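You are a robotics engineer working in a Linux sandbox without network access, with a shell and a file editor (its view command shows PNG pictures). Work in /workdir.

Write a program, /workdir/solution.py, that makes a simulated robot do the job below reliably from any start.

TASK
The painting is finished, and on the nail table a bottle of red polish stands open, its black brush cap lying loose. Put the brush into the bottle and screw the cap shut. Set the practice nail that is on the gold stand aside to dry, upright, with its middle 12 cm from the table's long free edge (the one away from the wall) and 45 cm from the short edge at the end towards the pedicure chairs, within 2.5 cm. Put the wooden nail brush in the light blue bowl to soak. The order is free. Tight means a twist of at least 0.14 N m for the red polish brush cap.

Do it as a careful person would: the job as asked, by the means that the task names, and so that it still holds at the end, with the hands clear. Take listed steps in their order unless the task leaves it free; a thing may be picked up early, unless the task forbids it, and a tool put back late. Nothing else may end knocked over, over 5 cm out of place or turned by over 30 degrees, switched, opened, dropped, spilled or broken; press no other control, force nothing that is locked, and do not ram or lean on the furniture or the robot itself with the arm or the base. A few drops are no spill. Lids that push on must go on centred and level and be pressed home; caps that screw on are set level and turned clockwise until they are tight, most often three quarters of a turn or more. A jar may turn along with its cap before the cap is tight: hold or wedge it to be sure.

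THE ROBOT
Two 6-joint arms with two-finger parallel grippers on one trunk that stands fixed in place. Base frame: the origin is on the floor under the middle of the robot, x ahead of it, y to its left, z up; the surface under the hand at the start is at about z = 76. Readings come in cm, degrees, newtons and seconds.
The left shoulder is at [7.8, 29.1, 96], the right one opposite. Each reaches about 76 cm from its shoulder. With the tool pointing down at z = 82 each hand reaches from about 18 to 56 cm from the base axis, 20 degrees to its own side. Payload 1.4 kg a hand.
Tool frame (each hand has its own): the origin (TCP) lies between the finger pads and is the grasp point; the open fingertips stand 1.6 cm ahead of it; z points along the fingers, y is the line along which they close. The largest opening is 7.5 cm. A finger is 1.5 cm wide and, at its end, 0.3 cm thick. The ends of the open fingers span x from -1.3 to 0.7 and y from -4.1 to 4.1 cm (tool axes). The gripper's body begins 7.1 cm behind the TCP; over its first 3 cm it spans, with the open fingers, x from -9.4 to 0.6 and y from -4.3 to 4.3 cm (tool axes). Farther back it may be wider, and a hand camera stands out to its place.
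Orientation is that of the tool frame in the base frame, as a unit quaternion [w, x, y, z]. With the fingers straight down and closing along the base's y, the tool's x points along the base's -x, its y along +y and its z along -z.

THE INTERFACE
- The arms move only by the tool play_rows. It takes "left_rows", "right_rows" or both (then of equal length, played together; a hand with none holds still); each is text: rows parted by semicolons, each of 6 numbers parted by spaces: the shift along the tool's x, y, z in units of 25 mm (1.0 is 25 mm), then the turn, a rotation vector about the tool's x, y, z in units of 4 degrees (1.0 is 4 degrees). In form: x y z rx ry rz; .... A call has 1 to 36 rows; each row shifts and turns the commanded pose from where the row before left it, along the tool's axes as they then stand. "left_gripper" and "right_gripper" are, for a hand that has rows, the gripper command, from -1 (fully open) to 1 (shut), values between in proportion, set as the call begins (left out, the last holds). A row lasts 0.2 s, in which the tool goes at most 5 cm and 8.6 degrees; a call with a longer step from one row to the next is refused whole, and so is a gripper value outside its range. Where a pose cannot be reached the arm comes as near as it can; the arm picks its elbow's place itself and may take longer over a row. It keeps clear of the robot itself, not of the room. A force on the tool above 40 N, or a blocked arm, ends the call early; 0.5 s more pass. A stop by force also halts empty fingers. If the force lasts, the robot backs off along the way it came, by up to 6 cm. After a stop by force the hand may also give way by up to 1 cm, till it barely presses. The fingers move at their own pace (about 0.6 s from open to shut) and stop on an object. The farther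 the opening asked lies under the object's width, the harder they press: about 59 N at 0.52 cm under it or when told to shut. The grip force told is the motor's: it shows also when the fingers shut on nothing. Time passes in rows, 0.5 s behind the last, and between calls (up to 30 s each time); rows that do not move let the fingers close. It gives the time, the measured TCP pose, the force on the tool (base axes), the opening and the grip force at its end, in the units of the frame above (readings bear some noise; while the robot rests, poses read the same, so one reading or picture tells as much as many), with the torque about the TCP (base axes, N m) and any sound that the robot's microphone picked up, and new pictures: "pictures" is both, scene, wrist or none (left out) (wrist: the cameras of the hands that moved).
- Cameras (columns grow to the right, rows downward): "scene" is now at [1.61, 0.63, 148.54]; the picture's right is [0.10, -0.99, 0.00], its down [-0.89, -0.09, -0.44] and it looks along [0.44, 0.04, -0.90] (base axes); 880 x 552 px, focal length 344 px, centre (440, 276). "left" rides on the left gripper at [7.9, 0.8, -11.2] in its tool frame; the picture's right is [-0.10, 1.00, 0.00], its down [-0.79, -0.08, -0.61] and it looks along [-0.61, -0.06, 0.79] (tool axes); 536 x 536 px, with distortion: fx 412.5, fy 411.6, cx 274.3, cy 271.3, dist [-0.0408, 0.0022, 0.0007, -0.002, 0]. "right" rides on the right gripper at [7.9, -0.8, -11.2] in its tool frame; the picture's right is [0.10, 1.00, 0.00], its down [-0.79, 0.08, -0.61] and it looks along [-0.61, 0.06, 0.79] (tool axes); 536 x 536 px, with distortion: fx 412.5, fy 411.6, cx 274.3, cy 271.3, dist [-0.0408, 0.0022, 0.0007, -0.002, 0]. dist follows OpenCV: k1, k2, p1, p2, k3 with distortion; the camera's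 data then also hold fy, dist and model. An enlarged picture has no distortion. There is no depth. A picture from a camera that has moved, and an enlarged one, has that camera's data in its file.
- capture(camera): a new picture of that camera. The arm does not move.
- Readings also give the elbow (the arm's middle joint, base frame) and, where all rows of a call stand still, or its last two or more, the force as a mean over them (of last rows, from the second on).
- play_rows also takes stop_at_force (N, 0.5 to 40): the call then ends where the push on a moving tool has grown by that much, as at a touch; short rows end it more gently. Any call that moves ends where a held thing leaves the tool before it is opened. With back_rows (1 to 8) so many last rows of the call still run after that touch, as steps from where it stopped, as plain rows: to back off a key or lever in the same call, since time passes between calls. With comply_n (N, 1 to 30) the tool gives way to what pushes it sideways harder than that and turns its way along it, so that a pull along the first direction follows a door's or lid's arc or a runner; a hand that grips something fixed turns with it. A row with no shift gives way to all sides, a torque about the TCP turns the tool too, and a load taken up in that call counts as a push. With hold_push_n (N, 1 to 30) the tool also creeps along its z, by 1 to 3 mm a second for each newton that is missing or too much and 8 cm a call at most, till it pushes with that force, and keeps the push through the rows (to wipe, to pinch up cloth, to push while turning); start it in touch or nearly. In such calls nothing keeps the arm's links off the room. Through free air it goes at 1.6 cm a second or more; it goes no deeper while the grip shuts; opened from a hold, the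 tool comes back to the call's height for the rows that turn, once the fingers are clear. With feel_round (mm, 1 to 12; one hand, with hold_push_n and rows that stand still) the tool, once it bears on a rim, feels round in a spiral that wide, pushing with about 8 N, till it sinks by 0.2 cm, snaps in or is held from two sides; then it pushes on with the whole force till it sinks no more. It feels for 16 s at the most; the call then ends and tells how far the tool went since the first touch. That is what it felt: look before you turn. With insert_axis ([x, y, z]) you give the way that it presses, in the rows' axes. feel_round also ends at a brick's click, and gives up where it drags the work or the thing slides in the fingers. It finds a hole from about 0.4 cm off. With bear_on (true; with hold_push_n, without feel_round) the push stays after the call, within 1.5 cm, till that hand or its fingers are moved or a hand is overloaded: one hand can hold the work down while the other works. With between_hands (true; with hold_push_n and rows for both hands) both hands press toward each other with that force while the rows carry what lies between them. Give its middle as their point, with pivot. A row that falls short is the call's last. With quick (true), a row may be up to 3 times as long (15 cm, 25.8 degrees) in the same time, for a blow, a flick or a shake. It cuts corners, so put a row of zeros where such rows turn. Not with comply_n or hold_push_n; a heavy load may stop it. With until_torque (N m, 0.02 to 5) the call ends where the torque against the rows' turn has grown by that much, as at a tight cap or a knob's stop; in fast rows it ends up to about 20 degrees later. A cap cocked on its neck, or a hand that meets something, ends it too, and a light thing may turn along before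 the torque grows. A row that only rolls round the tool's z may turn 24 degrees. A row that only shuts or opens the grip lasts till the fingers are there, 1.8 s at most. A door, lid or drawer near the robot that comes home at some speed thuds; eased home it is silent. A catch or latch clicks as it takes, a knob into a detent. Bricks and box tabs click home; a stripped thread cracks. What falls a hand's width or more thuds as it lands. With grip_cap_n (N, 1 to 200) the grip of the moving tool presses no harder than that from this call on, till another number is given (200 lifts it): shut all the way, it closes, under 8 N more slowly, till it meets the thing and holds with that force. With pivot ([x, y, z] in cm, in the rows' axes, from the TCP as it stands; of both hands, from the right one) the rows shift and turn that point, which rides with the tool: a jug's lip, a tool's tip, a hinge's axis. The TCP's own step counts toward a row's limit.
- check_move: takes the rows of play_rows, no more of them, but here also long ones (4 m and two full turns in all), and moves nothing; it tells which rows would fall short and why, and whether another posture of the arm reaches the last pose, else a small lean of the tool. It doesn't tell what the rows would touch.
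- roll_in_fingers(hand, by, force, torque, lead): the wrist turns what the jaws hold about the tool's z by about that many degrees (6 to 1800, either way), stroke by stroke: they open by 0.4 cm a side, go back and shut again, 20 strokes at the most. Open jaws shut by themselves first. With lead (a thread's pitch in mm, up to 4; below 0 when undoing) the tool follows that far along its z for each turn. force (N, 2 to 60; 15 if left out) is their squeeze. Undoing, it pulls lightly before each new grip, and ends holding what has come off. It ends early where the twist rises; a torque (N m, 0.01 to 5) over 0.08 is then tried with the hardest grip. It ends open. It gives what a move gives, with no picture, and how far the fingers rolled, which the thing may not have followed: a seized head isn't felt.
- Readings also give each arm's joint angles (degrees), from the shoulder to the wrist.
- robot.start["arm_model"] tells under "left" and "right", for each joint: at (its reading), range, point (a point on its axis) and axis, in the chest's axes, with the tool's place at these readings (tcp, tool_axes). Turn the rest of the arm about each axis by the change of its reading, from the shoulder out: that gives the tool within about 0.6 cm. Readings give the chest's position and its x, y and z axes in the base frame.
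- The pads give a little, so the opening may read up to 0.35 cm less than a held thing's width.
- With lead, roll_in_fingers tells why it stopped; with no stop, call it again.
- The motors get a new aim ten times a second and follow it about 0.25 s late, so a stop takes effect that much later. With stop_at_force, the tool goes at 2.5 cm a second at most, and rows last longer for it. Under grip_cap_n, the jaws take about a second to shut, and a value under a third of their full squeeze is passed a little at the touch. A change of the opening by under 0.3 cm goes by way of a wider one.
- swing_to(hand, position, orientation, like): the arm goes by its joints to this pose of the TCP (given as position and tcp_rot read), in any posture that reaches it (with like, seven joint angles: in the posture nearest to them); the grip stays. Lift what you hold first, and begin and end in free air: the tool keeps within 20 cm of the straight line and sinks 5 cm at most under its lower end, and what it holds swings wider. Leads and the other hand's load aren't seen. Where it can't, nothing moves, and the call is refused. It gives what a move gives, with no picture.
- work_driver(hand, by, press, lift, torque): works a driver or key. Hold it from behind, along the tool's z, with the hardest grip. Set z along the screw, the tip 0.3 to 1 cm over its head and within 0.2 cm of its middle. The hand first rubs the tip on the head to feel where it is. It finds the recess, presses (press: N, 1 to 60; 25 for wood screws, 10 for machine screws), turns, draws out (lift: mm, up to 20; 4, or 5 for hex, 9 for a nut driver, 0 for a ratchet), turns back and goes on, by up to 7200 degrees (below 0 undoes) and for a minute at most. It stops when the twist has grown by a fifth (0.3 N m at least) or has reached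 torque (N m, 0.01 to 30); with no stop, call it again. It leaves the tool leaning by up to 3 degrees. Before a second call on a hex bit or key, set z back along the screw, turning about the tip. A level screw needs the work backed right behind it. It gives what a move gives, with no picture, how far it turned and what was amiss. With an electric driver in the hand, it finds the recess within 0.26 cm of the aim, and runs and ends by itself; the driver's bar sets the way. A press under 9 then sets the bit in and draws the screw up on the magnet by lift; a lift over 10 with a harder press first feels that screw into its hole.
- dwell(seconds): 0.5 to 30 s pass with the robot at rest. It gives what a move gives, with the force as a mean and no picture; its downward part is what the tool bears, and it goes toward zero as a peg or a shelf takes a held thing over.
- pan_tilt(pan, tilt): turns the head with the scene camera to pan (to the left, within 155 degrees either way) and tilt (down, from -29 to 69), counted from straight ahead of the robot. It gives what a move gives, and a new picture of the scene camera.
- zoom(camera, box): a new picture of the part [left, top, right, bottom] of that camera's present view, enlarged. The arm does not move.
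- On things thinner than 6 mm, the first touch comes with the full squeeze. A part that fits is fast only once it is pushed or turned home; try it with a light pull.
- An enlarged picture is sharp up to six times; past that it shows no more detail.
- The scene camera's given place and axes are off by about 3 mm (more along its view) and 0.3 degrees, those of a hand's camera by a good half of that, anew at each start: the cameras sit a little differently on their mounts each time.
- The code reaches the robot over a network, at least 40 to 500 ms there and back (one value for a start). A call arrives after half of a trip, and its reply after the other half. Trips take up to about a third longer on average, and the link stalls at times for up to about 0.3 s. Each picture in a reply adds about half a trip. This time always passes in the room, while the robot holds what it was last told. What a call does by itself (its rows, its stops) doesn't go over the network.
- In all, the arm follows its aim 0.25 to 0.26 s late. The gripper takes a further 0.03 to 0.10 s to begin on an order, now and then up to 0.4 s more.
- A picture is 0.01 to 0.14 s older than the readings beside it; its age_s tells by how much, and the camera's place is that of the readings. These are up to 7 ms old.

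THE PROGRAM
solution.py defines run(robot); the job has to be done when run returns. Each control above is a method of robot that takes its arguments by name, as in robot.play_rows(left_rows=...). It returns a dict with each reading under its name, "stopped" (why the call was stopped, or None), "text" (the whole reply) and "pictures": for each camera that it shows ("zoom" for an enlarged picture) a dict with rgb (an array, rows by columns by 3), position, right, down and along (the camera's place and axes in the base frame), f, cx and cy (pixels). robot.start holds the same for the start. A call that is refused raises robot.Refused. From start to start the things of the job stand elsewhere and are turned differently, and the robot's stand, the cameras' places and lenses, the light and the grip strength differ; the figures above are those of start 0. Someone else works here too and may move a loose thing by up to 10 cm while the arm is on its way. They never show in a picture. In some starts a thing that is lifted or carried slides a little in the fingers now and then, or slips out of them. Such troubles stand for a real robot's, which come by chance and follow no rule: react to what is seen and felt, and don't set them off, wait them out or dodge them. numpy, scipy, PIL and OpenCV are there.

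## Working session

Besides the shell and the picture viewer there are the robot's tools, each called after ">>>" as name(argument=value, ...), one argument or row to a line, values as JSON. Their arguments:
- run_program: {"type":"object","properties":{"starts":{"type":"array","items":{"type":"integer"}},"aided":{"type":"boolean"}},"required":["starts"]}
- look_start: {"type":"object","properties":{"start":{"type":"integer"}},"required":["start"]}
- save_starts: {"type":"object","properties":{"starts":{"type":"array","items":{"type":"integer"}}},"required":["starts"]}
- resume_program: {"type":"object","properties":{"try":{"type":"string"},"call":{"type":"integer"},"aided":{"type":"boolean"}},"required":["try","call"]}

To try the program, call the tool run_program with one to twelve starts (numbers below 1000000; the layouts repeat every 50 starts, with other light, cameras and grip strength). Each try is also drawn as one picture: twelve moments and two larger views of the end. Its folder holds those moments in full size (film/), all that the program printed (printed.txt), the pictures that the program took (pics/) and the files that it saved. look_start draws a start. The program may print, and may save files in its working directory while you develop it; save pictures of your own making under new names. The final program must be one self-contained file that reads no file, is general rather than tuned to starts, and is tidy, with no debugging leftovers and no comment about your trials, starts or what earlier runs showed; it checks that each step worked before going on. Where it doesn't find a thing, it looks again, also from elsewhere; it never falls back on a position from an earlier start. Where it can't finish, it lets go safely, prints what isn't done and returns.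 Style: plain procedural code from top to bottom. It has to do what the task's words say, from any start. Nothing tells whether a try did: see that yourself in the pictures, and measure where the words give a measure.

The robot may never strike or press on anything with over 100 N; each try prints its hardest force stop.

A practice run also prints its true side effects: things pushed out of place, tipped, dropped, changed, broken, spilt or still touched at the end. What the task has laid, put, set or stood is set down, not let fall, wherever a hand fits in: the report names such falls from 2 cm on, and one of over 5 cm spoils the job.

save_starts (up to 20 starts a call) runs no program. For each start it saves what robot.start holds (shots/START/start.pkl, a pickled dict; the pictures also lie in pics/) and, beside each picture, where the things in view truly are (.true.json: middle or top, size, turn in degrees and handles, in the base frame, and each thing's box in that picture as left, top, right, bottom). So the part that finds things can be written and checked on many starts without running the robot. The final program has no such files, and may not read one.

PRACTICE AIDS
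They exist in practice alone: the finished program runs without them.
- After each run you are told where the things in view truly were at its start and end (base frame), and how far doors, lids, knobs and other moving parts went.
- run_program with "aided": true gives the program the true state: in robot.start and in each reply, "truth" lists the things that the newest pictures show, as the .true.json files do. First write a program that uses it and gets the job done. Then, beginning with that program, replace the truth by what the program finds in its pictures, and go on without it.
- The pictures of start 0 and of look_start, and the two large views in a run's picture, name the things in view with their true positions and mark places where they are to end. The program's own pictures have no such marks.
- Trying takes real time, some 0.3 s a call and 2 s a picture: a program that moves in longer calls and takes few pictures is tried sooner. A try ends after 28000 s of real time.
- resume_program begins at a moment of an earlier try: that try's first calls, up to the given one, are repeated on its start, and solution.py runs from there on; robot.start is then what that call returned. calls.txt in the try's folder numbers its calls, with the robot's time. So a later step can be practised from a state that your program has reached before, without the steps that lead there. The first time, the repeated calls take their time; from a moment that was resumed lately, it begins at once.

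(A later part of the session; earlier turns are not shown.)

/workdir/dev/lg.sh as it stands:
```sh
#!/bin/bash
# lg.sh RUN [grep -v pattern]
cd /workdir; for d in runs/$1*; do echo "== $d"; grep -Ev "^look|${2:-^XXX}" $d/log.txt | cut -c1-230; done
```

```bash
cd /workdir && dev/lg.sh 030 "again|lower" | head -230
```

```text
== runs/030_start0
survey | bottle [37.5 2.8] 1.22 | stand [60.7 -12.7] 1.28 | brush [57.9 17.9] 1.28 | bowl [45.2 -13.4] 1.43 | pink bottle [59.9 4.8] 1.37 | coral bottle [65.9 -2.3] 1.52 missing []
SETBACK 86.20 the cap is not found
survey | cap [44.7 -3.6] 0.51 missing []
plan cap inf 12.71 [8.14 5.44] [1.58 1.58]
 relay right [0. 0. 0.] [40. -35. 77.19] 3.60
 grip cap 2.08 [0.04 0.14 0.18]
  travel right 2.00 [8. 8. 7.5 7.]
 down [-0.03 0.04 0.37]
survey | cap [39.5 -34.9] 1.08 missing []
 direct cap right [180. -33. 0.] 3.60
 grip cap 2.07 [0.07 -0.06 0.04]
 in hand [-0.11 -0. 0.05 0.68 -2.32 -1.23] [0.44 0.94] tilt 92.87 [(39.7, -34.9, 80.0, -13.0, 96)]
  travel right 6.40 [7.9 7.9 7.9 6.4]
 in hand [0.07 0.1 0.01 0.21 -1.6 -0.46] [0.48 0.86] tilt 1.77 [(37.3, 2.9, 84.7, 123.0, 3)]
 hover 9 [(37.4, 3.0, 84.8, 123.0, 4), (37.4, 3.0, 78.4, -71.0, 0)]
  dab [0. 0.] [-0.04 -0.01 1.09] 0.14 [(37.3, 3.0, 80.7, 123.0, 4), (37.3, 3.0, 78.4, -71.0, 0)]
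survey | capped bottle [37.2 2.6] 1.41 missing ['bottle', 'cap']
strokes 4.16 left 0 -11.29 120
STOP left stopped in row 5 (left hand): the arm was blocked; the commanded pose is now the measured one [] [39.7 47.8 71.6 62.4 87.2 13.2]
SETBACK 213.00 the left arm stopped short (stopped in row 5 (left hand): the arm was blocked; the commanded pose is now the measured one)
survey | capped bottle [36.1 2.8] 1.41 missing []
strokes 4.10 left 0 -12.14 120
 stroke 120 [0.09 0.12 0.18 0.07] 0.00 (58.0, (35.8, 3.0, 78.5, -56.0, 3), 80.5)
 stroke 240 [0.08 0.19 0.1 0.21] 0.02 (-60.0, (36.0, 3.2, 78.4, -58.0, 1), 80.3)
 stroke 360 [0.07 0.12 0.27 0.14] 0.02 (-156.0, (35.6, 3.6, 78.4, -81.0, 1), 80.2)
 stroke 480 [0.25 0.27 0.28 0.34] 0.16 (-160.0, (36.0, 4.5, 78.4, 164.0, 1), 80.2)
 stroke 600 [0.26 0.22 0.41 0.23] 0.15 (-167.0, (35.7, 4.2, 78.4, 50.0, 0), 80.2)
survey | capped bottle [35.8 4.] 1.38 missing []
 direct brush left [0. 40. 0.] 7.06
 grip brush 3.56 [0.03 0.08 -0.07]
  travel left 7.50 [10. 9. 8. 8.]
 down [-0.04 -0.05 0.35]
survey | brush [46.3 -14.] 1.56 missing []
plan stand 9.29 11.78 [inf 5.38] [1.58 2.49]
 direct stand right [0. 48. 0.] 9.29
 grip stand 3.62 [0.23 0. 0.18]
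  travel right 2.00 [10. 7.5 7.5 8.]
 down [0.01 0.09 0.44]
survey | stand [40.1 25.2] 1.22 missing []
== runs/030_start1
survey | bottle [62.9 10.7] 0.80 | cap [50.6 -10.2] 1.05 | stand [58.8 -10.4] 1.17 | brush [70.4 18.4] 1.25 | bowl [51.7 -28.8] 1.07 | pink bottle [65.2 -0.2] 1.33 | coral bottle [71.3 -7.3] 1.60 missing []
plan cap inf 8.14 [3.23 1.84] [1.58 2.14]
 relay right [0. 15. 0.] [45. 0. 77.19] 3.75
 grip cap 2.05 [-0.11 -0.13 0.19]
  travel right 2.00 [2. 2. 2. 2.]
 down [-0.02 -0.13 0.55]
survey | cap [44.8 -0.1] 1.03 missing []
 direct cap left [180. -33. 0.] 3.72
 grip cap 2.06 [0.06 -0.1 -0.01]
 in hand [-0.11 -0.04 -0.08 0.24 0. -0.42] [0.44 0.92] tilt 95.34 [(44.4, -0.2, 80.0, -59.0, 95)]
  travel left 6.40 [6.4 6.4 6.4 6.4]
 in hand [-0.12 0.11 0.01 0.04 0.02 -0.19] [0.58 0.89] tilt 0.22 [(62.7, 10.5, 85.0, 20.0, 1)]
 hover 0 [(62.6, 10.6, 84.5, 20.0, 1), (62.4, 10.9, 78.4, -159.0, 0)]
SETBACK 132.20 the brush does not go into the neck
  travel left 8 [8.16 8.16 8.16 8.16]
 down [-0.22 0.13 0.13]
survey | cap [54.7 20.1] 1.18 missing []
 direct cap left [180. -33. 0.] 3.63
 grip cap 2.09 [0.23 -0.06 -0.06]
 in hand [-0.08 0.18 -0.02 -0.59 -0.78 0.88] [0.25 0.91] tilt 94.60 [(54.6, 19.8, 80.5, -34.0, 93)]
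  travel left 6.40 [6.9 6.4 6.4 6.4]
 in hand [-0.13 -0.01 -0.06 -0.45 -0.38 0.83] [0.28 0.91] tilt 1.03 [(62.4, 10.6, 85.1, 25.0, 3)]
 hover 0 [(62.3, 10.6, 84.7, 25.0, 2), (62.4, 10.9, 78.4, -159.0, 0)]
SETBACK 193.00 the brush does not go into the neck
  travel left 8 [8. 8. 8. 8.]
 down [-0.04 -0.06 0.12]
survey missing []
 direct cap left [180. -33. 0.] 3.72
 grip cap 2.06 [-0.05 -0.03 -0.06]
 in hand [0.05 0.05 0.02 0.14 0.76 -0.35] [0.61 0.91] tilt 95.95 [(54.4, 20.1, 80.6, -31.0, 95)]
  travel left 6.40 [6.9 6.4 6.4 6.4]
 in hand [-0.1 0.02 -0.08 0.14 -0.33 -0.31] [0.58 0.88] tilt 0.75 [(62.3, 10.6, 85.0, 17.0, 1)]
 hover 0 [(62.6, 10.6, 84.7, 16.0, 0), (62.4, 10.9, 78.4, -159.0, 0)]
SETBACK 255.50 the brush does not go into the neck
  travel left 8 [8. 8. 8. 8.]
 down [0.04 -0.04 0.16]
survey missing []
 direct cap left [180. -33. 0.] 3.64
 grip cap 2.04 [-0. 0.06 -0.07]
 in hand [0.05 0.02 0.06 0.17 0.41 -0.36] [0.44 0.91] tilt 96.26 [(54.4, 20.0, 80.1, -30.0, 95)]
  travel left 6.40 [6.9 6.4 6.4 6.4]
 in hand [-0.1 0.1 -0.07 -0.02 0.6 -0.08] [0.52 0.88] tilt 0.43 [(62.7, 10.8, 85.1, 18.0, 1)]
 hover 0 [(62.5, 10.7, 84.5, 18.0, 2), (62.4, 10.9, 78.4, -159.0, 0)]
SETBACK 314.70 the brush does not go into the neck
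  travel left 8 [8.14 8.14 8.14 8.14]
 down [-0.1 -0.04 0.11]
survey missing []
 direct cap left [180. -33. 0.] 3.63
 grip cap 2.03 [-0. -0.04 -0.07]
 in hand [0.04 0.03 -0.03 0.06 0.33 -0.18] [0.56 0.91] tilt 96.08 [(54.4, 20.0, 80.5, -29.0, 96)]
  travel left 6.40 [6.9 6.9 6.4 6.4]
 in hand [-0.07 0.04 -0.09 0.13 -0.18 -0.3] [0.48 0.92] tilt 0.35 [(62.5, 10.9, 84.8, 11.0, 0)]
 hover 3 [(62.5, 10.9, 84.6, 11.0, 0), (62.4, 10.9, 78.4, -159.0, 0)]
  dab [0. 0.] [0.04 -0.03 0.79] -0.06 [(62.5, 10.9, 80.5, 11.0, 0), (62.5, 10.9, 78.5, -159.0, 0)]
survey | capped bottle [63.1 10.8] 1.43 missing ['bottle', 'cap']
strokes inf left 0 -48.61 60
 direct capped bottle left [0. 40. 0.] 3.82
 grip capped bottle 3.22 [0.13 -0.16 -0.18]
  travel left 2.00 [2. 2. 2. 2.]
 down [-0.19 0.08 -0.09]
survey | capped bottle [49.6 15.2] 1.43 missing []
strokes 4.33 left 10 26.20 120
STOP left stopped in row 3 (left hand): the arm was blocked; the commanded pose is now the measured one [] [17.7 46.1 73.9 51.2 95.8 42.6]
SETBACK 445.20 the left arm stopped short (stopped in row 3 (left hand): the arm was blocked; the commanded pose is now the measured one)
survey missing []
strokes 4.33 left 10 26.15 120
STOP left stopped in row 8 (left hand): the arm was blocked; the commanded pose is now the measured one [] [17.4 45.8 73.8 51.4 96.1 47.1]
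SETBACK 473.20 the left arm stopped short (stopped in row 8 (left hand): the arm was blocked; the commanded pose is now the measured one)
survey missing []
strokes 4.33 left 10 26.02 120
STOP left stopped in row 1 (left hand): the arm was blocked; the commanded pose is now the measured one [] [17.7 46.2 73.1 52. 96.3 47.1]
SETBACK 503.30 the left arm stopped short (stopped in row 1 (left hand): the arm was blocked; the commanded pose is now the measured one)
survey missing []
strokes 4.33 left 10 25.86 120
STOP left stopped in row 1 (left hand): the arm was blocked; the commanded pose is now the measured one [] [17.6 45.6 74.2 50.4 95.9 47.2]
SETBACK 532.10 the left arm stopped short (stopped in row 1 (left hand): the arm was blocked; the commanded pose is now the measured one)
survey missing []
strokes 4.33 left 10 25.65 120
STOP left stopped in row 3 (left hand): the arm was blocked; the commanded pose is now the measured one [] [18.3 47.2 73. 51.3 95. 41.2]
SETBACK 561.50 the left arm stopped short (stopped in row 3 (left hand): the arm was blocked; the commanded pose is now the measured one)
survey missing []
plan brush inf 11.89 [2.94 inf] [inf 3.97]
 relay left [0. 48. 0.] [45. -15. 76.] 5.64
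 grip brush 3.55 [0.07 -0.22 -0.44]
  travel left 2.00 [10. 9.5 6. 9.5]
 down [-0.14 -0.01 -0.15]
survey | brush [44.9 -14.8] 1.51 missing []
 direct brush right [0. 15. 0.] 5.96
 grip brush 3.51 [0.05 -0.11 -0.31]
  travel right 7.50 [8. 8. 8. 8.]
 down [-0.01 0.09 0.02]
survey | brush [53.1 -29.8] 1.17 missing []
 direct stand left [0. 48. 0.] 4.60
 grip stand 3.62 [0.16 -0.02 0.06]
  travel left 2.00 [10. 10. 10. 9.5]
 down [0.16 -0. 0.23]
survey | stand [45.5 20.6] 1.28 missing []
== runs/030_start2
survey | bottle [49.1 2.3] 1.14 | cap [40.1 -9.5] 1.08 | stand [61.3 0.1] 0.71 | brush [57.7 15.] 1.35 | bowl [40.5 -26.4] 1.43 | pink bottle [54.5 0.5] 1.37 | coral bottle [60.5 -6.6] 1.37 missing []
plan cap inf 7.35 [1.9 1.58] [1.68 1.68]
 relay right [0. 0. 0.] [40. -5. 77.19] 3.70
 grip cap 2.06 [0.03 0.05 0.27]
  travel right 2.00 [2. 2. 2. 2.5]
 down [0.1 0.05 0.53]
survey | cap [39.9 -4.8] 1.18 missing []
 direct cap right [180. -33. 0.] 3.67
 grip cap 2.05 [0.08 -0.01 0.49]
 in hand [-0.14 0.05 0.31 -0.31 -2.46 0.52] [0.47 0.91] tilt 93.36 [(39.9, -5.0, 79.6, -135.0, 95)]
  travel right 6.40 [6.9 6.4 6.4 6.4]
 in hand [-0.02 0. 0.03 -0.01 -0.13 0.04] [0.56 0.91] tilt 0.19 [(49.0, 1.9, 84.8, 63.0, 2)]
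 hover 2 [(49.0, 1.9, 84.5, 63.0, 2), (49.2, 1.9, 78.4, 147.0, 0)]
  dab [0. 0.] [0.03 0.01 0.98] 0.65 [(49.3, 2.1, 81.1, 63.0, 2), (49.2, 1.9, 78.4, 147.0, 0)]
  dab [-0.15 0.] [-0.1 0.06 0.94] 0.64 [(49.2, 2.0, 81.1, 63.0, 2), (49.2, 1.9, 78.5, 147.0, 0)]
  dab [-0.03 -0.15] [-0.06 -0.07 0.83] 0.65 [(49.2, 2.1, 81.2, 63.0, 2), (49.2, 1.9, 78.4, 147.0, 0)]
  dab [0.12 -0.12] [0.27 -0.05 0.86] 0.61 [(49.4, 2.1, 81.1, 63.0, 2), (49.2, 1.9, 78.4, 147.0, 0)]
  dab [0.07 0.18] [0.09 0.11 0.7] 0.62 [(49.3, 2.0, 81.1, 63.0, 2), (49.2, 1.9, 78.4, 147.0, 0)]
  dab [0.1 -0.15] [-0.03 -0.26 0.8] 0.64 [(49.2, 1.9, 81.2, 63.0, 2), (49.2, 1.9, 78.5, 147.0, 1)]
  dab [0.12 -0.15] [0.2 -0.16 1.01] 0.61 [(49.3, 2.0, 81.1, 63.0, 2), (49.2, 1.9, 78.4, 147.0, 0)]
  dab [-0.05 0.22] [0.15 0.39 0.97] 0.62 [(49.5, 2.2, 81.2, 63.0, 1), (49.3, 1.9, 78.5, 147.0, 2)]
  dab [-0.08 0.22] [0.06 0.23 0.68] 0.66 [(49.3, 2.2, 81.1, 63.0, 1), (49.2, 1.9, 78.5, 147.0, 0)]
  dab [-0.22 -0.08] [-0.33 -0.09 0.78] 0.60 [(48.9, 1.9, 81.1, 63.0, 2), (49.2, 1.9, 78.5, 147.0, 0)]
  dab [-0.12 0.22] [-0.19 0.11 0.94] 0.61 [(49.1, 2.0, 81.2, 62.0, 1), (49.3, 1.9, 78.5, 147.0, 1)]
  dab [0.07 -0.12] [0.04 -0.12 0.65] 0.66 [(49.1, 2.0, 81.2, 63.0, 2), (49.2, 1.9, 78.4, 147.0, 0)]
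  dab [-0.17 -0.12] [-0.17 0.05 0.98] 0.64 [(49.0, 2.0, 81.2, 63.0, 2), (49.2, 1.9, 78.4, 147.0, 0)]
  dab [-0.17 -0.15] [-0.28 -0.04 0.89] 0.60 [(49.1, 2.0, 81.1, 63.0, 1), (49.2, 1.9, 78.5, 147.0, 0)]
  dab [-0.1 0.25] [-0.03 0.2 0.72] 0.62 [(49.3, 2.1, 81.1, 63.0, 1), (49.2, 1.9, 78.5, 147.0, 1)]
  dab [0.25 0.12] [0.18 0.1 0.84] 0.59 [(49.4, 2.2, 81.2, 63.0, 1), (49.3, 1.9, 78.5, 147.0, 1)]
  dab [-0.17 -0.2] [-0.15 -0.13 0.68] 0.58 [(49.1, 1.9, 81.1, 63.0, 1), (49.2, 1.9, 78.5, 147.0, 0)]
  dab [-0.17 0.28] [-0.18 0.14 0.82] 0.63 [(49.1, 2.1, 81.1, 63.0, 2), (49.2, 1.9, 78.5, 147.0, 0)]
  dab [0.12 -0.3] [0.09 -0.29 0.89] 0.59 [(49.4, 1.9, 81.1, 63.0, 1), (49.2, 1.9, 78.5, 147.0, 1)]
  dab [-0.2 -0.28] [-0.11 -0.26 0.82] 0.61 [(49.2, 1.8, 81.1, 63.0, 2), (49.3, 1.9, 78.5, 147.0, 1)]
  dab [-0.15 0.32] [-0.19 0.18 0.66] 0.60 [(49.1, 2.1, 81.1, 62.0, 2), (49.2, 1.9, 78.5, 147.0, 0)]
  dab [0.28 0.2] [0.16 0.12 0.84] 0.61 [(49.4, 2.3, 81.2, 63.0, 2), (49.3, 2.0, 78.5, 147.0, 2)]
  dab [-0.1 0.35] [-0. 0.47 0.74] 0.63 [(49.2, 2.4, 81.2, 63.0, 2), (49.2, 2.0, 78.5, 147.0, 2)]
  dab [0.35 0.12] [0.33 0.15 0.86] 0.57 [(49.4, 2.2, 81.1, 63.0, 2), (49.2, 1.9, 78.4, 147.0, 0)]
  dab [-0.12 0.32] [-0.17 0.27 0.63] 0.61 [(49.1, 2.2, 81.2, 63.0, 2), (49.3, 2.0, 78.5, 147.0, 1)]
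  dab [0.12 -0.08] [0.18 0.09 1.07] 0.62 [(49.3, 2.3, 81.1, 63.0, 2), (49.2, 2.0, 78.5, 147.0, 1)]
  dab [-0.28 -0.25] [-0.29 -0.22 0.76] 0.57 [(48.9, 1.8, 81.1, 63.0, 2), (49.2, 1.9, 78.5, 147.0, 0)]
  dab [-0.38 0.12] [-0.25 0.15 0.97] 0.60 [(49.0, 2.1, 81.1, 63.0, 1), (49.2, 1.9, 78.5, 147.0, 0)]
  dab [0.12 -0.08] [0.08 -0.26 0.47] 0.03 [(49.1, 1.9, 80.6, 63.0, 2), (49.1, 1.9, 78.5, 147.0, 2)]
survey | capped bottle [48.9 2.3] 1.43 missing ['bottle', 'cap']
strokes 7.06 left 20 27.20 120
STOP left stopped in row 8 (left hand): the arm was blocked; the commanded pose is now the measured one [] [35.1 51.9 61.9 52.7 104.7 59.1]
SETBACK 289.30 the left arm stopped short (stopped in row 8 (left hand): the arm was blocked; the commanded pose is now the measured one)
survey missing []
strokes 7.26 left 25 27.16 120
STOP left stopped in row 8 (left hand): the arm was blocked; the commanded pose is now the measured one [] [36.6 50.2 66.2 48.7 109.3 60.]
SETBACK 321.90 the left arm stopped short (stopped in row 8 (left hand): the arm was blocked; the commanded pose is now the measured one)
survey missing []
strokes 7.58 left 25 27.30 90
STOP left stopped in row 8 (left hand): the arm was blocked; the commanded pose is now the measured one [] [36.4 50. 66.9 47.3 108.7 60.2]
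SETBACK 354.80 the left arm stopped short (stopped in row 8 (left hand): the arm was blocked; the commanded pose is now the measured one)
survey missing []
strokes 7.06 left 20 27.23 120
STOP left stopped in row 8 (left hand): the arm was blocked; the commanded pose is now the measured one [] [35. 52.1 61.7 52.4 104.6 59.6]
SETBACK 389.30 the left arm stopped short (stopped in row 8 (left hand): the arm was blocked; the commanded pose is now the measured one)
survey missing []
strokes 7.06 left 20 27.23 120
STOP left stopped in row 8 (left hand): the arm was blocked; the commanded pose is now the measured one [] [34.9 52.3 61.4 52.6 104.3 59.]
SETBACK 422.60 the left arm stopped short (stopped in row 8 (left hand): the arm was blocked; the commanded pose is now the measured one)
survey missing []
strokes 7.06 left 20 27.24 120
STOP left stopped in row 8 (left hand): the arm was blocked; the commanded pose is now the measured one [] [34.9 52.6 61.1 52.9 104.2 59.4]
SETBACK 455.80 the left arm stopped short (stopped in row 8 (left hand): the arm was blocked; the commanded pose is now the measured one)
survey missing []
strokes 7.02 left 20 27.24 120
STOP left stopped in row 8 (left hand): the arm was blocked; the commanded pose is now the measured one [] [35. 51.8 63. 51.8 104.6 59.3]
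SETBACK 488.10 the left arm stopped short (stopped in row 8 (left hand): the arm was blocked; the commanded pose is now the measured one)
survey missing []
strokes 7.02 left 20 27.27 120
STOP left stopped in row 8 (left hand): the arm was blocked; the commanded pose is now the measured one [] [35.1 52.2 61.9 52.3 104.6 59.2]
SETBACK 521.90 the left arm stopped short (stopped in row 8 (left hand): the arm was blocked; the commanded pose is now the measured one)
survey missing []
strokes 7.02 left 20 27.28 120
STOP left stopped in row 8 (left hand): the arm was blocked; the commanded pose is now the measured one [] [35.1 51.5 63.3 51.3 105.1 59.]
SETBACK 554.70 the left arm stopped short (stopped in row 8 (left hand): the arm was blocked; the commanded pose is now the measured one)
survey missing []
strokes 7.02 left 20 27.26 120
STOP left stopped in row 8 (left hand): the arm was blocked; the commanded pose is now the measured one [] [35.1 52. 61.7 52.4 104.7 59.4]
SETBACK 588.40 the left arm stopped short (stopped in row 8 (left hand): the arm was blocked; the commanded pose is now the measured one)
survey missing []
plan brush inf 10.89 [2.32 inf] [inf 3.97]
 relay left [0. 40. 0.] [45. -10. 76.] 5.64
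   bare brush 1.27
SETBACK 612.00 the brush is no longer where it was
survey | brush [54.6 23.5] 1.46 missing []
plan brush inf 10.67 [1.85 inf] [inf 3.97]
 relay left [0. 15. 0.] [40. -5. 76.] 5.64
 grip brush 3.57 [-0.19 -0.08 -0.57]
```

```bash
cd /workdir; ls; wc -l src/*; cat dev/mk.sh dev/lg.sh dev/ed.py; ls dev
```

```text
__pycache__
dev
pics
runs
shots
solution.py
src
start0
  231 src/a_head.py
  227 src/b_hand.py
  265 src/c_see.py
   86 src/d_map.py
   32 src/dbg.py
  134 src/e_plan.py
  169 src/f_survey.py
  330 src/g_work.py
   45 src/z_run.py
 1519 total
#!/bin/bash
# mk.sh [experiment.py] : all sources + debug helpers (+ an experiment's run)
cd /workdir; cat src/a_head.py src/dbg.py $(ls src/[b-z]_*.py) "$@" > solution.py; python3 -m py_compile solution.py
#!/bin/bash
# lg.sh RUN [grep -v pattern]
cd /workdir; for d in runs/$1*; do echo "== $d"; grep -Ev "^look|${2:-^XXX}" $d/log.txt | cut -c1-230; done
def sub(p,*pairs):
    p='/workdir/src/'+p; s=open(p).read()
    for a,b in zip(pairs[::2],pairs[1::2]):
        assert s.count(a)==1,(p,s.count(a),a)
        s=s.replace(a,b)
    open(p,'w').write(s)
def fn(p,name,new):
    import re
    p='/workdir/src/'+p; s=open(p).read()
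    m=re.search(r'^def %s\(.*?(?=\n\n\n|\Z)'%name,s,re.S|re.M); assert m,name
    s=s[:m.start()]+new.strip('\n')+s[m.end():] if new else s[:m.start()]+s[m.end()+3:]
    open(p,'w').write(s)
calres.pkl
e1.py
e2.py
e3.py
e4.py
e5.py
e6.py
e7.py
e8.py
ed.py
exp_common.py
fake.py
lg.sh
lib0.py
lib1.py
load.py
mk.sh
mont.py
raw.py
src_old
survey_prog.py
t1.py
t_cap.py
t_hov.py
t_map.py
t_reach.py
t_see.py
t_tw.py
t_two.py
tab.py
tab.txt
tab2.py
```

```bash
cd /workdir; cat src/a_head.py src/b_hand.py
```

```text
"""Close the red polish, set the gold nail stand aside and put the nail brush to soak."""
import re

import cv2
import numpy as np
from scipy import ndimage
from scipy.optimize import least_squares
from scipy.spatial.transform import Rotation

# Lengths are in cm and angles in degrees, in the base frame unless said otherwise.
TABLE_Z, TOP_THICKNESS = 76.0, 2.5
UP = np.array([0.0, 0.0, 1.0])
SIDE = {"left": 1, "right": -1}

JOINT_LOW = np.array([-148.0, -88, 2, -88, 2, -118])
JOINT_HIGH = np.array([173.0, 118, 175, 88, 178, 118])
JOINT_STICK = np.array([0.13, 0.55, 0.45, 0.28, 0.28, 0.25])  # how far friction holds a joint back
JOINT_SPRING = np.radians([80.0, 80, 80, 10, 10, 10])  # N m for each degree that a joint is off its aim
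UPPER_ARM, FOREARM, FOREARM_BEND, WRIST, HAND, CRANK = 26.4, 25.22, 13.76, 7.4, 16.64, 4.41


# ---------------------------------------------------------------- geometry

def unit(v):
    return v / np.linalg.norm(v, axis=-1, keepdims=True)


def turn(vector):
    """Rotation matrix of a rotation vector."""
    return Rotation.from_rotvec(np.radians(vector)).as_matrix()


def turn_between(first, second):
    """Rotation vector, in the first pose's axes, that leads to the second pose."""
    return np.degrees(Rotation.from_matrix(first[:3, :3].T @ second[:3, :3]).as_rotvec())


def heading(angle):
    a = np.radians(angle)
    return np.stack([np.cos(a), np.sin(a), np.zeros_like(a)], -1)


def bearing(v):
    return np.degrees(np.arctan2(v[..., 1], v[..., 0]))


def wrap(angle):
    return (angle + 180) % 360 - 180


def pose_at(position, axes):
    """Poses are 4 by 4 matrices; most of what follows takes whole stacks of them."""
    pose = np.zeros(np.broadcast_shapes(np.shape(position)[:-1], np.shape(axes)[:-2]) + (4, 4))
    pose[..., :3, :3], pose[..., :3, 3], pose[..., 3, 3] = axes, position, 1
    return pose


def origin(pose):
    return pose[..., :3, 3]


def shifted(pose, shift):
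    return pose_at(origin(pose) + shift, pose[..., :3, :3])


def raised(pose, height):
    return shifted(pose, np.multiply.outer(height, UP))


def spun(pose, angles):
    """The pose turned about the vertical through its origin."""
    return pose_at(origin(pose), turn(np.multiply.outer(angles, UP)) @ pose[..., :3, :3])


def nudged(pose, error):
    """The pose shifted by an error's first three numbers and turned by its last three."""
    return pose_at(origin(pose) + error[..., :3], turn(error[..., 3:]) @ pose[..., :3, :3])


def placed(points, pose):
    return points @ np.swapaxes(pose[..., :3, :3], -1, -2) + origin(pose)[..., None, :]


def distance(first, second):
    """Distance along the table."""
    return np.linalg.norm(first[..., :2] - second[..., :2], axis=-1)


# ---------------------------------------------------------------- the arms' build

def tool_axes(yaw, lean, roll=0.0):
    """Fingers down with the camera behind, then leant to point towards yaw and rolled sideways."""
    yaw, lean, roll = np.broadcast_arrays(yaw, lean, roll)
    angles = np.stack([yaw, roll, 180 - lean], -1).astype(float)
    return Rotation.from_euler("ZXY", angles, degrees=True).as_matrix()


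def shoulder(hand):
    return np.array([6.0, 30.0 * SIDE[hand], 96.0])


def forward(hand, joints):
    """The tool's pose, and a point and the axis of each joint, as the motors read them."""
    side, q = SIDE[hand], np.radians(joints).T[..., None]
    out, across = heading(-side * joints[..., 0]), heading(90 - side * joints[..., 0])
    pitches = [q[1], q[1] + q[2] - np.radians(FOREARM_BEND), q[1:4].sum(0), q[1:4].sum(0) + np.pi / 2]
    upper, fore, link, back = [np.sin(a) * out + np.cos(a) * UP for a in pitches]
    links = np.stack([0 * out, 2 * out, UPPER_ARM * upper, FOREARM * fore, WRIST * link, 0 * out], -2)
    points = shoulder(hand) + np.cumsum(links, -2)
    z = np.sin(q[4]) * link - side * np.cos(q[4]) * across
    x = np.cos(q[5]) * back - side * np.sin(q[5]) * np.cross(z, back)
    hinges = np.stack([0 * out - side * UP, across, across, across, -side * back, -side * z], -2)
    return pose_at(points[..., 5, :] + HAND * z + CRANK * x, np.stack([x, np.cross(z, x), z], -1)), points, hinges


def inverse(hand, pose):
    """Joint angles for a pose of the tool, and how many degrees the tightest joint has to spare."""
    side, x, z = SIDE[hand], pose[..., :3, 0], pose[..., :3, 2]
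    wrist = origin(pose) - HAND * z - CRANK * x - shoulder(hand)
    azimuth = bearing(wrist)
    out = heading(azimuth)
    pitch = np.arctan2((z * out).sum(-1), z[..., 2]) % (2 * np.pi)
    sway = np.arcsin(np.clip((z * heading(azimuth + 90)).sum(-1), -1, 1))
    ahead = np.hypot(wrist[..., 0], wrist[..., 1]) - 2 - WRIST * np.sin(pitch)
    above = wrist[..., 2] - WRIST * np.cos(pitch)
    a, b = UPPER_ARM, FOREARM
    slack = a + b - np.hypot(ahead, above)
    span = a + b - np.maximum(slack, 0.2)
    lift = np.arctan2(ahead, above) - np.arccos(np.clip((a * a + span ** 2 - b * b) / (2 * a * span), -1, 1))
    elbow = np.arccos(np.clip((span ** 2 - a * a - b * b) / (2 * a * b), -1, 1)) + np.radians(FOREARM_BEND)
    back = np.cos(pitch)[..., None] * out - np.sin(pitch)[..., None] * UP
    spin = np.arctan2((np.cross(back, x) * z).sum(-1), (back * x).sum(-1))
    joints = np.degrees(np.stack([-side * np.radians(azimuth), lift, elbow, pitch - lift - elbow,
                                  np.pi / 2 + side * sway, -side * spin], -1))
    return joints, np.minimum(np.minimum(joints - JOINT_LOW, JOINT_HIGH - joints).min(-1), 5 * slack)


# ---------------------------------------------------------------- pictures

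def camera_axes(picture):
    return np.stack([picture["right"], picture["down"], picture["along"]], 1)


def project(picture, points):
    local = (np.asarray(points, float) - picture["position"]) @ camera_axes(picture)
    depth = np.maximum(local[..., 2], 1e-3)
    x, y = np.clip(local[..., 0] / depth, -9, 9), np.clip(local[..., 1] / depth, -9, 9)
    if "dist" in picture:
        k1, k2, p1, p2 = picture["dist"][:4]
        r = np.minimum(x * x + y * y, 2)
        gain = 1 + k1 * r + k2 * r * r
        x, y = (x * gain + 2 * p1 * x * y + p2 * (r + 2 * x * x),
                y * gain + 2 * p2 * x * y + p1 * (r + 2 * y * y))
    return np.stack([picture["cx"] + picture["f"] * x, picture["cy"] + picture.get("fy", picture["f"]) * y], -1)


def sight_lines(picture, pixels):
    lens = np.array([[picture["f"], 0, picture["cx"]], [0, picture.get("fy", picture["f"]), picture["cy"]], [0, 0, 1]])
    flat = cv2.undistortPoints(np.asarray(pixels, float).reshape(-1, 1, 2), lens,
                               np.asarray(picture.get("dist", np.zeros(5)), float)).reshape(-1, 2)
    return unit(np.c_[flat, np.ones(len(flat))] @ camera_axes(picture).T)


def on_table(picture, pixels, height=0.0):
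    """Where the pixels' sight lines meet the level at this height over the table."""
    lines = sight_lines(picture, pixels)
    reach = (picture["position"][2] - TABLE_Z - height) / np.maximum(-lines[:, 2], 0.05)
    return picture["position"] + lines * reach[:, None]


def in_frame(picture, pixels, border=1):
    rows, columns = picture["rgb"].shape[:2]
    return ((pixels > border) & (pixels < np.array([columns, rows]) - 1 - border)).all(-1)


def grid_points(corner, shape, scale):
    rows, columns = np.indices(shape) / scale
    return np.stack([corner[0] + rows, corner[1] + columns, np.full(shape, TABLE_Z)], -1)


def top_view(picture, corner, shape, scale):
    """The picture laid onto the table's level (rows along x, columns along y), and where it covers it."""
    pixels = project(picture, grid_points(corner, shape, scale)).astype(np.float32)
    seen = in_frame(picture, pixels)
    return cv2.remap(picture["rgb"], pixels, None, cv2.INTER_LINEAR) * seen[..., None], seen


def find_spots(picture, farthest):
    """Spots of polish on the table: x, y, size and two colour ratios of each."""
    rows, columns = picture["rgb"].shape[:2]
    lines = sight_lines(picture, [[u, v] for u in np.linspace(0, columns, 5) for v in np.linspace(0, rows, 5)])
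    reach = np.minimum((picture["position"][2] - TABLE_Z) / np.maximum(-lines[:, 2], 0.3), farthest)
    cover = (picture["position"] + lines * reach[:, None])[:, :2]
    corner, scale, half = cover.min(0), 10, 11
    view, _ = top_view(picture, corner, tuple((np.ptp(cover, axis=0) * scale).astype(int) + 1), scale)
    ground = cv2.medianBlur(view, 27).astype(np.float32) + 2
    ratio = (cv2.GaussianBlur(view.astype(np.float32), (0, 0), 0.8) + 2) / ground
    count, labels, stats, middles = cv2.connectedComponentsWithStats((ratio[..., 1] < 0.88).astype(np.uint8))
    offsets = np.mgrid[-half:half + 1, -half:half + 1] / scale
    radii = np.hypot(*offsets)
    spots = []
    for label in range(1, count):
        radius = np.sqrt(stats[label, 4] / np.pi) / scale
        column, row = np.round(middles[label]).astype(int)
        window = np.s_[max(row - half, 0):row + half + 1, max(column - half, 0):column + half + 1]
        own = labels[window] == label
        if not 0.13 < radius < 0.7 or own.shape != radii.shape or own.sum() < 5 or ground[row, column, 1] < 50:
            continue
        dark = 1 - ratio[window][..., 1]
        rim = ratio[window][(radii > radius + 0.2) & (radii < radius + 0.45)]
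        weight = np.maximum(dark - 0.3 * dark[own].max(), 1e-6) * own
        weight /= weight.sum()
        colour = 1 - (ratio[window] * weight[..., None]).sum((0, 1))
        narrow, wide = np.linalg.eigvalsh(np.cov(offsets[:, own], aweights=weight[own]))
        if dark[own].max() > 0.18 and wide < 3 * narrow and colour[1] - colour[0] > 0.06 \
                and np.percentile(abs(rim - 1), 95) < 0.12:
            place = corner + np.array([row, column]) / scale + (offsets * weight).sum((1, 2))
            size = np.sqrt(max(dark[radii < radius + 0.2].sum(), 1)) / scale
            spots.append([*place, size, colour[0] / colour[1], colour[2] / colour[1]])
    return np.array(spots).reshape(-1, 5)


def enlarge(world, camera, picture, point, times):
    """An enlarged picture round a point; the picture tells how that camera stands now."""
    size = np.array(picture["rgb"].shape[1::-1], float)
    half = size / times / 2
    middle = np.clip(project(picture, point), half, size - half)
    box = [int(round(v)) for v in np.r_[middle - half, middle + half]]
    return world["robot"].zoom(camera=camera, box=box)["pictures"]["zoom"]


# ---------------------------------------------------------------- where the hands truly are

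def read_joints(world, hand):
    return np.delete(np.array(world["reply"][hand + "_joint angles"], float), 2)


def read_pose(world, hand):
    w, x, y, z = world["reply"][hand + "_tcp_rot"]
    return pose_at(world["reply"][hand + "_position"], Rotation.from_quat([x, y, z, w]).as_matrix())


def opening(world, hand):
    return world["reply"][hand + "_grip_width"]


def error_basis(hand, joints):
    """Shift and turn of the tool for a typical amount of each fault that an arm may have.

    The first six faults stand for whatever holds only near the present posture."""
    pose, points, hinges = forward(hand, joints)
    tcp, z = origin(pose)[..., None, :], pose[..., :3, 2]
    point, hinge = np.moveaxis(points, -2, 0), np.moveaxis(hinges, -2, 0)
    base = np.broadcast_to(np.eye(3), pose[..., :3, :3].shape)

    def about(axes, pivots):
        return np.concatenate([np.radians(np.cross(axes, tcp - pivots)), axes], -1)

    def mount(axes, pivot, shift, twist):
        return np.concatenate([shift * np.concatenate([axes, 0 * axes], -1), twist * about(axes, pivot[..., None, :])], -2)

    weights = [(1, 15, (point[1] + point[2]) / 2), (2, 10, (point[2] + point[3]) / 2), (2, 5, point[3]),
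               (3, 4.5, point[4]), (4, 7, point[4] + 7 * z)]
    torque = sum(newtons / 100 * (np.arange(6) <= link) * (np.cross(UP, at[..., None, :] - points) * hinges).sum(-1)
                 for link, newtons, at in weights)
    by_joint = about(hinges, points)
    return np.swapaxes(np.concatenate([
        mount(base, origin(pose), 0.1, 0.15),
        by_joint * 0.7,
        (by_joint * (torque * [0, 0.1, 0.1, 0.5, 0.5, 0])[..., None])[..., 1:5, :],
        (by_joint * 0.15 * np.tanh(torque / 0.05)[..., None])[..., 3:5, :],
        mount(np.stack([hinge[4], np.cross(z, hinge[4]), z], -2), point[4] + HAND * z, 0.4, 3.0),
        mount(np.stack([hinge[4], hinge[3], np.cross(hinge[4], hinge[3])], -2), point[4], 0.8, 2.0),
        mount(np.swapaxes(pose[..., :3, :3], -1, -2), origin(pose), 0.2, 0.3),
        mount(base, np.array([45, 0, TABLE_Z]), 0.5, 0.3)], -2), -1, -2)


def pose_error(world, hand, joints):
    return error_basis(hand, joints) @ world[hand]["faults"]


def true_pose(world, hand):
    return nudged(read_pose(world, hand), pose_error(world, hand, read_joints(world, hand)))


def joints_for(world, hand, pose):
    """The joint readings at which the tool truly has this pose, and what the joints have to spare."""
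    joints, spare = inverse(hand, pose)
    for _ in range(2):
        joints, spare = inverse(hand, nudged(pose, -pose_error(world, hand, joints)))
    return joints, spare


def displaced(picture, read, error):
    """A hand camera's picture, taken at this read pose, with its place corrected by the tool's error."""
    camera = nudged(read, error) @ np.linalg.inv(read) @ pose_at(picture["position"], camera_axes(picture))
    return {**picture, **dict(zip(("right", "down", "along", "position"), camera[:3].T))}


def match_spots(spots, slopes, spread, known):
    """The likeliest pairing of spots in a picture with the known ones, and its log-likelihood."""
    unlike = (np.log(spots[:, None, 2] / known[None, :, 2]) / 0.2) ** 2 \
        + (((spots[:, None, 3:] - known[None, :, 3:]) / 0.15) ** 2).sum(-1)

    def rate(shift, doubt):
        blur = slopes @ doubt @ slopes.transpose(0, 2, 1) + np.eye(2) * 0.12 ** 2
        gap = known[None, :, :2] - (spots[:, :2] + slopes @ shift)[:, None]
        far = np.einsum("nmi,nij,nmj->nm", gap, np.linalg.inv(blur), gap)
        return 4.4 - 0.5 * (far + unlike + np.log(np.linalg.det(blur))[:, None]), blur, gap

    first = rate(np.zeros(6), spread)[0]
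    best = (0.0, [], np.zeros(6))
    for seed in np.argsort(-first.ravel())[:20]:
        shift, doubt, pairs, total = np.zeros(6), spread, [], 0.0
        while True:
            gain, blur, gap = rate(shift, doubt)
            for i, j in pairs:
                gain[i], gain[:, j] = -1, -1
            i, j = np.unravel_index(gain.argmax() if pairs else seed, gain.shape)
            if gain[i, j] < (0 if pairs else -12):
                break
            blend = doubt @ slopes[i].T @ np.linalg.inv(blur[i])
            shift, doubt = shift + blend @ gap[i, j], doubt - blend @ slopes[i] @ doubt
            pairs, total = pairs + [(i, j)], total + gain[i, j]
        if total > best[0]:
            best = (total, pairs, shift)
    return best


def hand_look(world, hand):
    """Take a picture with a hand's camera and learn the arm's faults from the spots in it."""
    arm = world[hand]
    picture = world["robot"].capture(camera=hand)["pictures"][hand]
    read = read_pose(world, hand)
    basis = error_basis(hand, read_joints(world, hand))
    error, spread = basis @ arm["faults"], basis @ arm["doubt"] @ basis.T
    guess = displaced(picture, read, error)
    spots = find_spots(guess, 55)
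    if len(spots) < 2 or len(world["spots"]) < 2:
        return {**guess, "spots": 0}
    pixels = project(guess, np.c_[spots[:, :2], np.full(len(spots), TABLE_Z)])

    def places(shift):
        return on_table(displaced(picture, read, error + shift), pixels)[:, :2]

    slopes = np.stack([(places(0.1 * step) - spots[:, :2]) / 0.1 for step in np.eye(6)], -1)
    likelihood, pairs, shift = match_spots(spots, slopes, 2 * spread, world["spots"])
    if likelihood < 8:
        return {**guess, "spots": 0}
    seen, known = np.array(pairs).T
    stiffness = np.linalg.inv(spread)
    root = np.linalg.cholesky(stiffness).T
    fit = least_squares(lambda s: np.r_[(places(s)[seen] - world["spots"][known, :2]).ravel() / 0.04, root @ s],
                        shift, loss="soft_l1", f_scale=2)
    blend = arm["doubt"] @ basis.T @ stiffness
    left = np.linalg.inv(fit.jac[:-6].T @ fit.jac[:-6] + stiffness)
    arm["faults"] = arm["faults"] + blend @ fit.x
    arm["doubt"] = arm["doubt"] - blend @ (spread - left) @ blend.T
    note("look", hand, len(spots), len(pairs), likelihood, fit.x, error + fit.x)  # DEBUG
    return {**displaced(picture, read, error + fit.x), "spots": len(pairs)}


# ---------------------------------------------------------------- moving

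def take_reply(world, hand, reply):
    """Keep a reply's readings; what was learnt for the last posture fades as the arm leaves it."""
    arm, before = world[hand], read_joints(world, hand)
    world["reply"] = reply
    keep = np.ones(len(arm["faults"]))
    keep[:6] = 0.95 * np.exp(-abs(read_joints(world, hand) - before).max() / 40)
    arm["faults"] = keep * arm["faults"]
    arm["doubt"] = arm["doubt"] * np.outer(keep, keep) + np.diag(1 - keep ** 2)


def play(world, hand, aims, **options):
    """Send the motors through these joint angles."""
    arm = world[hand]
    aims = np.vstack([arm["aim"], aims])
    poses = forward(hand, aims)[0]
    rows, ends = [], []
    for start, end, aim in zip(poses, poses[1:], aims[1:]):
        shift, twist = origin(end) - origin(start), turn_between(start, end)
        parts = int(max(np.linalg.norm(shift) / 4.8, np.linalg.norm(twist) / 8.3)) + 1
        for part in range(parts):
            row = np.r_[shift @ start[:3, :3] @ turn(twist * part / parts) / 2.5, twist / 4] / parts
            rows.append(" ".join("%.5f" % value for value in row))
            ends.append(aim)
    for first in range(0, len(rows), 36):
        reply = world["robot"].play_rows(**{hand + "_rows": ";".join(rows[first:first + 36])}, **options)
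        take_reply(world, hand, reply)
        short = re.search(r"out of reach.*?row (\d+)", reply["text"])
        if reply["stopped"] or short:
            note("STOP", hand, reply["stopped"], [l for l in reply["text"].split("\n") if "reach" in l], read_joints(world, hand))  # DEBUG
            aim = read_joints(world, hand) if reply["stopped"] else ends[first + int(short[1]) - 1]
            arm.update(aim=aim, drag=np.zeros(6), stopped=True)
            raise RuntimeError("the %s arm stopped short (%s)" % (hand, reply["stopped"] or "out of reach"))
    arm["aim"] = aims[-1]


def restate_aim(world, hand):
    """A stop leaves the motors' aim unsure; in free air, give it anew as a whole pose."""
    pose = forward(hand, world[hand]["aim"])[0]
    world[hand]["stopped"] = False
    rotation = np.roll(Rotation.from_matrix(pose[:3, :3]).as_quat(), 1)
    take_reply(world, hand, world["robot"].swing_to(hand=hand, position=origin(pose).tolist(), orientation=rotation.tolist()))


def drive(world, hand, path, touching=False):
    """Lead the joints along a path of readings, aiming ahead by what friction and weight hold them back.

    Both are learnt from where the joints come to rest, unless the tool may be touching something."""
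    arm, joints = world[hand], read_joints(world, hand)
    aims = []
    for goal in np.clip(path, JOINT_LOW + 1, JOINT_HIGH - 1):
        arm["drag"] = np.clip(arm["drag"] + (goal - joints) / 0.1, -1, 1)
        aims.append(np.clip(goal + arm["sag"] + arm["stick"] * arm["drag"], JOINT_LOW + 0.3, JOINT_HIGH - 0.3))
        joints = goal
    play(world, hand, aims)
    short = joints - read_joints(world, hand)
    note("   drive", hand, arm["drag"], short, arm["sag"], arm["stick"], level=3)  # DEBUG
    trace(world, hand, touching, path)  # DEBUG
    if not touching:
        short = np.clip(short, -0.7, 0.7)
        arm["sag"] = np.clip(arm["sag"] + 0.6 * short, -3, 3)
        arm["stick"] = np.clip(arm["stick"] + 0.3 * short * arm["drag"], 0.2 * JOINT_STICK, 2 * JOINT_STICK)


def line(start, end, step):
    """Poses along the straight way between two poses, step cm or twice as many degrees apart."""
    shift, twist = origin(end) - origin(start), turn_between(start, end)
    count = int(max(np.linalg.norm(shift), np.linalg.norm(twist) / 2) / step) + 1
    shares = np.arange(1, count + 1)[:, None] / count
    return pose_at(origin(start) + shares * shift, start[:3, :3] @ turn(shares * twist))


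def move(world, hand, pose, step=1.5, touching=False):
    """Go straight to a pose; gives by how much the tool ends off it."""
    drive(world, hand, joints_for(world, hand, line(true_pose(world, hand), pose, step))[0], touching)
    note("  move", hand, origin(pose), origin(true_pose(world, hand)) - origin(pose), level=2)  # DEBUG
    return origin(true_pose(world, hand)) - origin(pose)


def settle(world, hand, pose, within=0.15):
    """Go to a pose in free air, and correct the tool until it truly stands there."""
    for _ in range(4):
        miss = np.linalg.norm(move(world, hand, pose))
        if miss < within:
            return
    if miss > 1:
        raise RuntimeError("the %s hand does not get to its place" % hand)


def set_fingers(world, hand, width, force=200):
    command = float(np.clip(1 - 2 * width / 7.5, -1, 1))
    play(world, hand, [world[hand]["aim"]] * 4, grip_cap_n=force, **{hand + "_gripper": command})
    return opening(world, hand)
```

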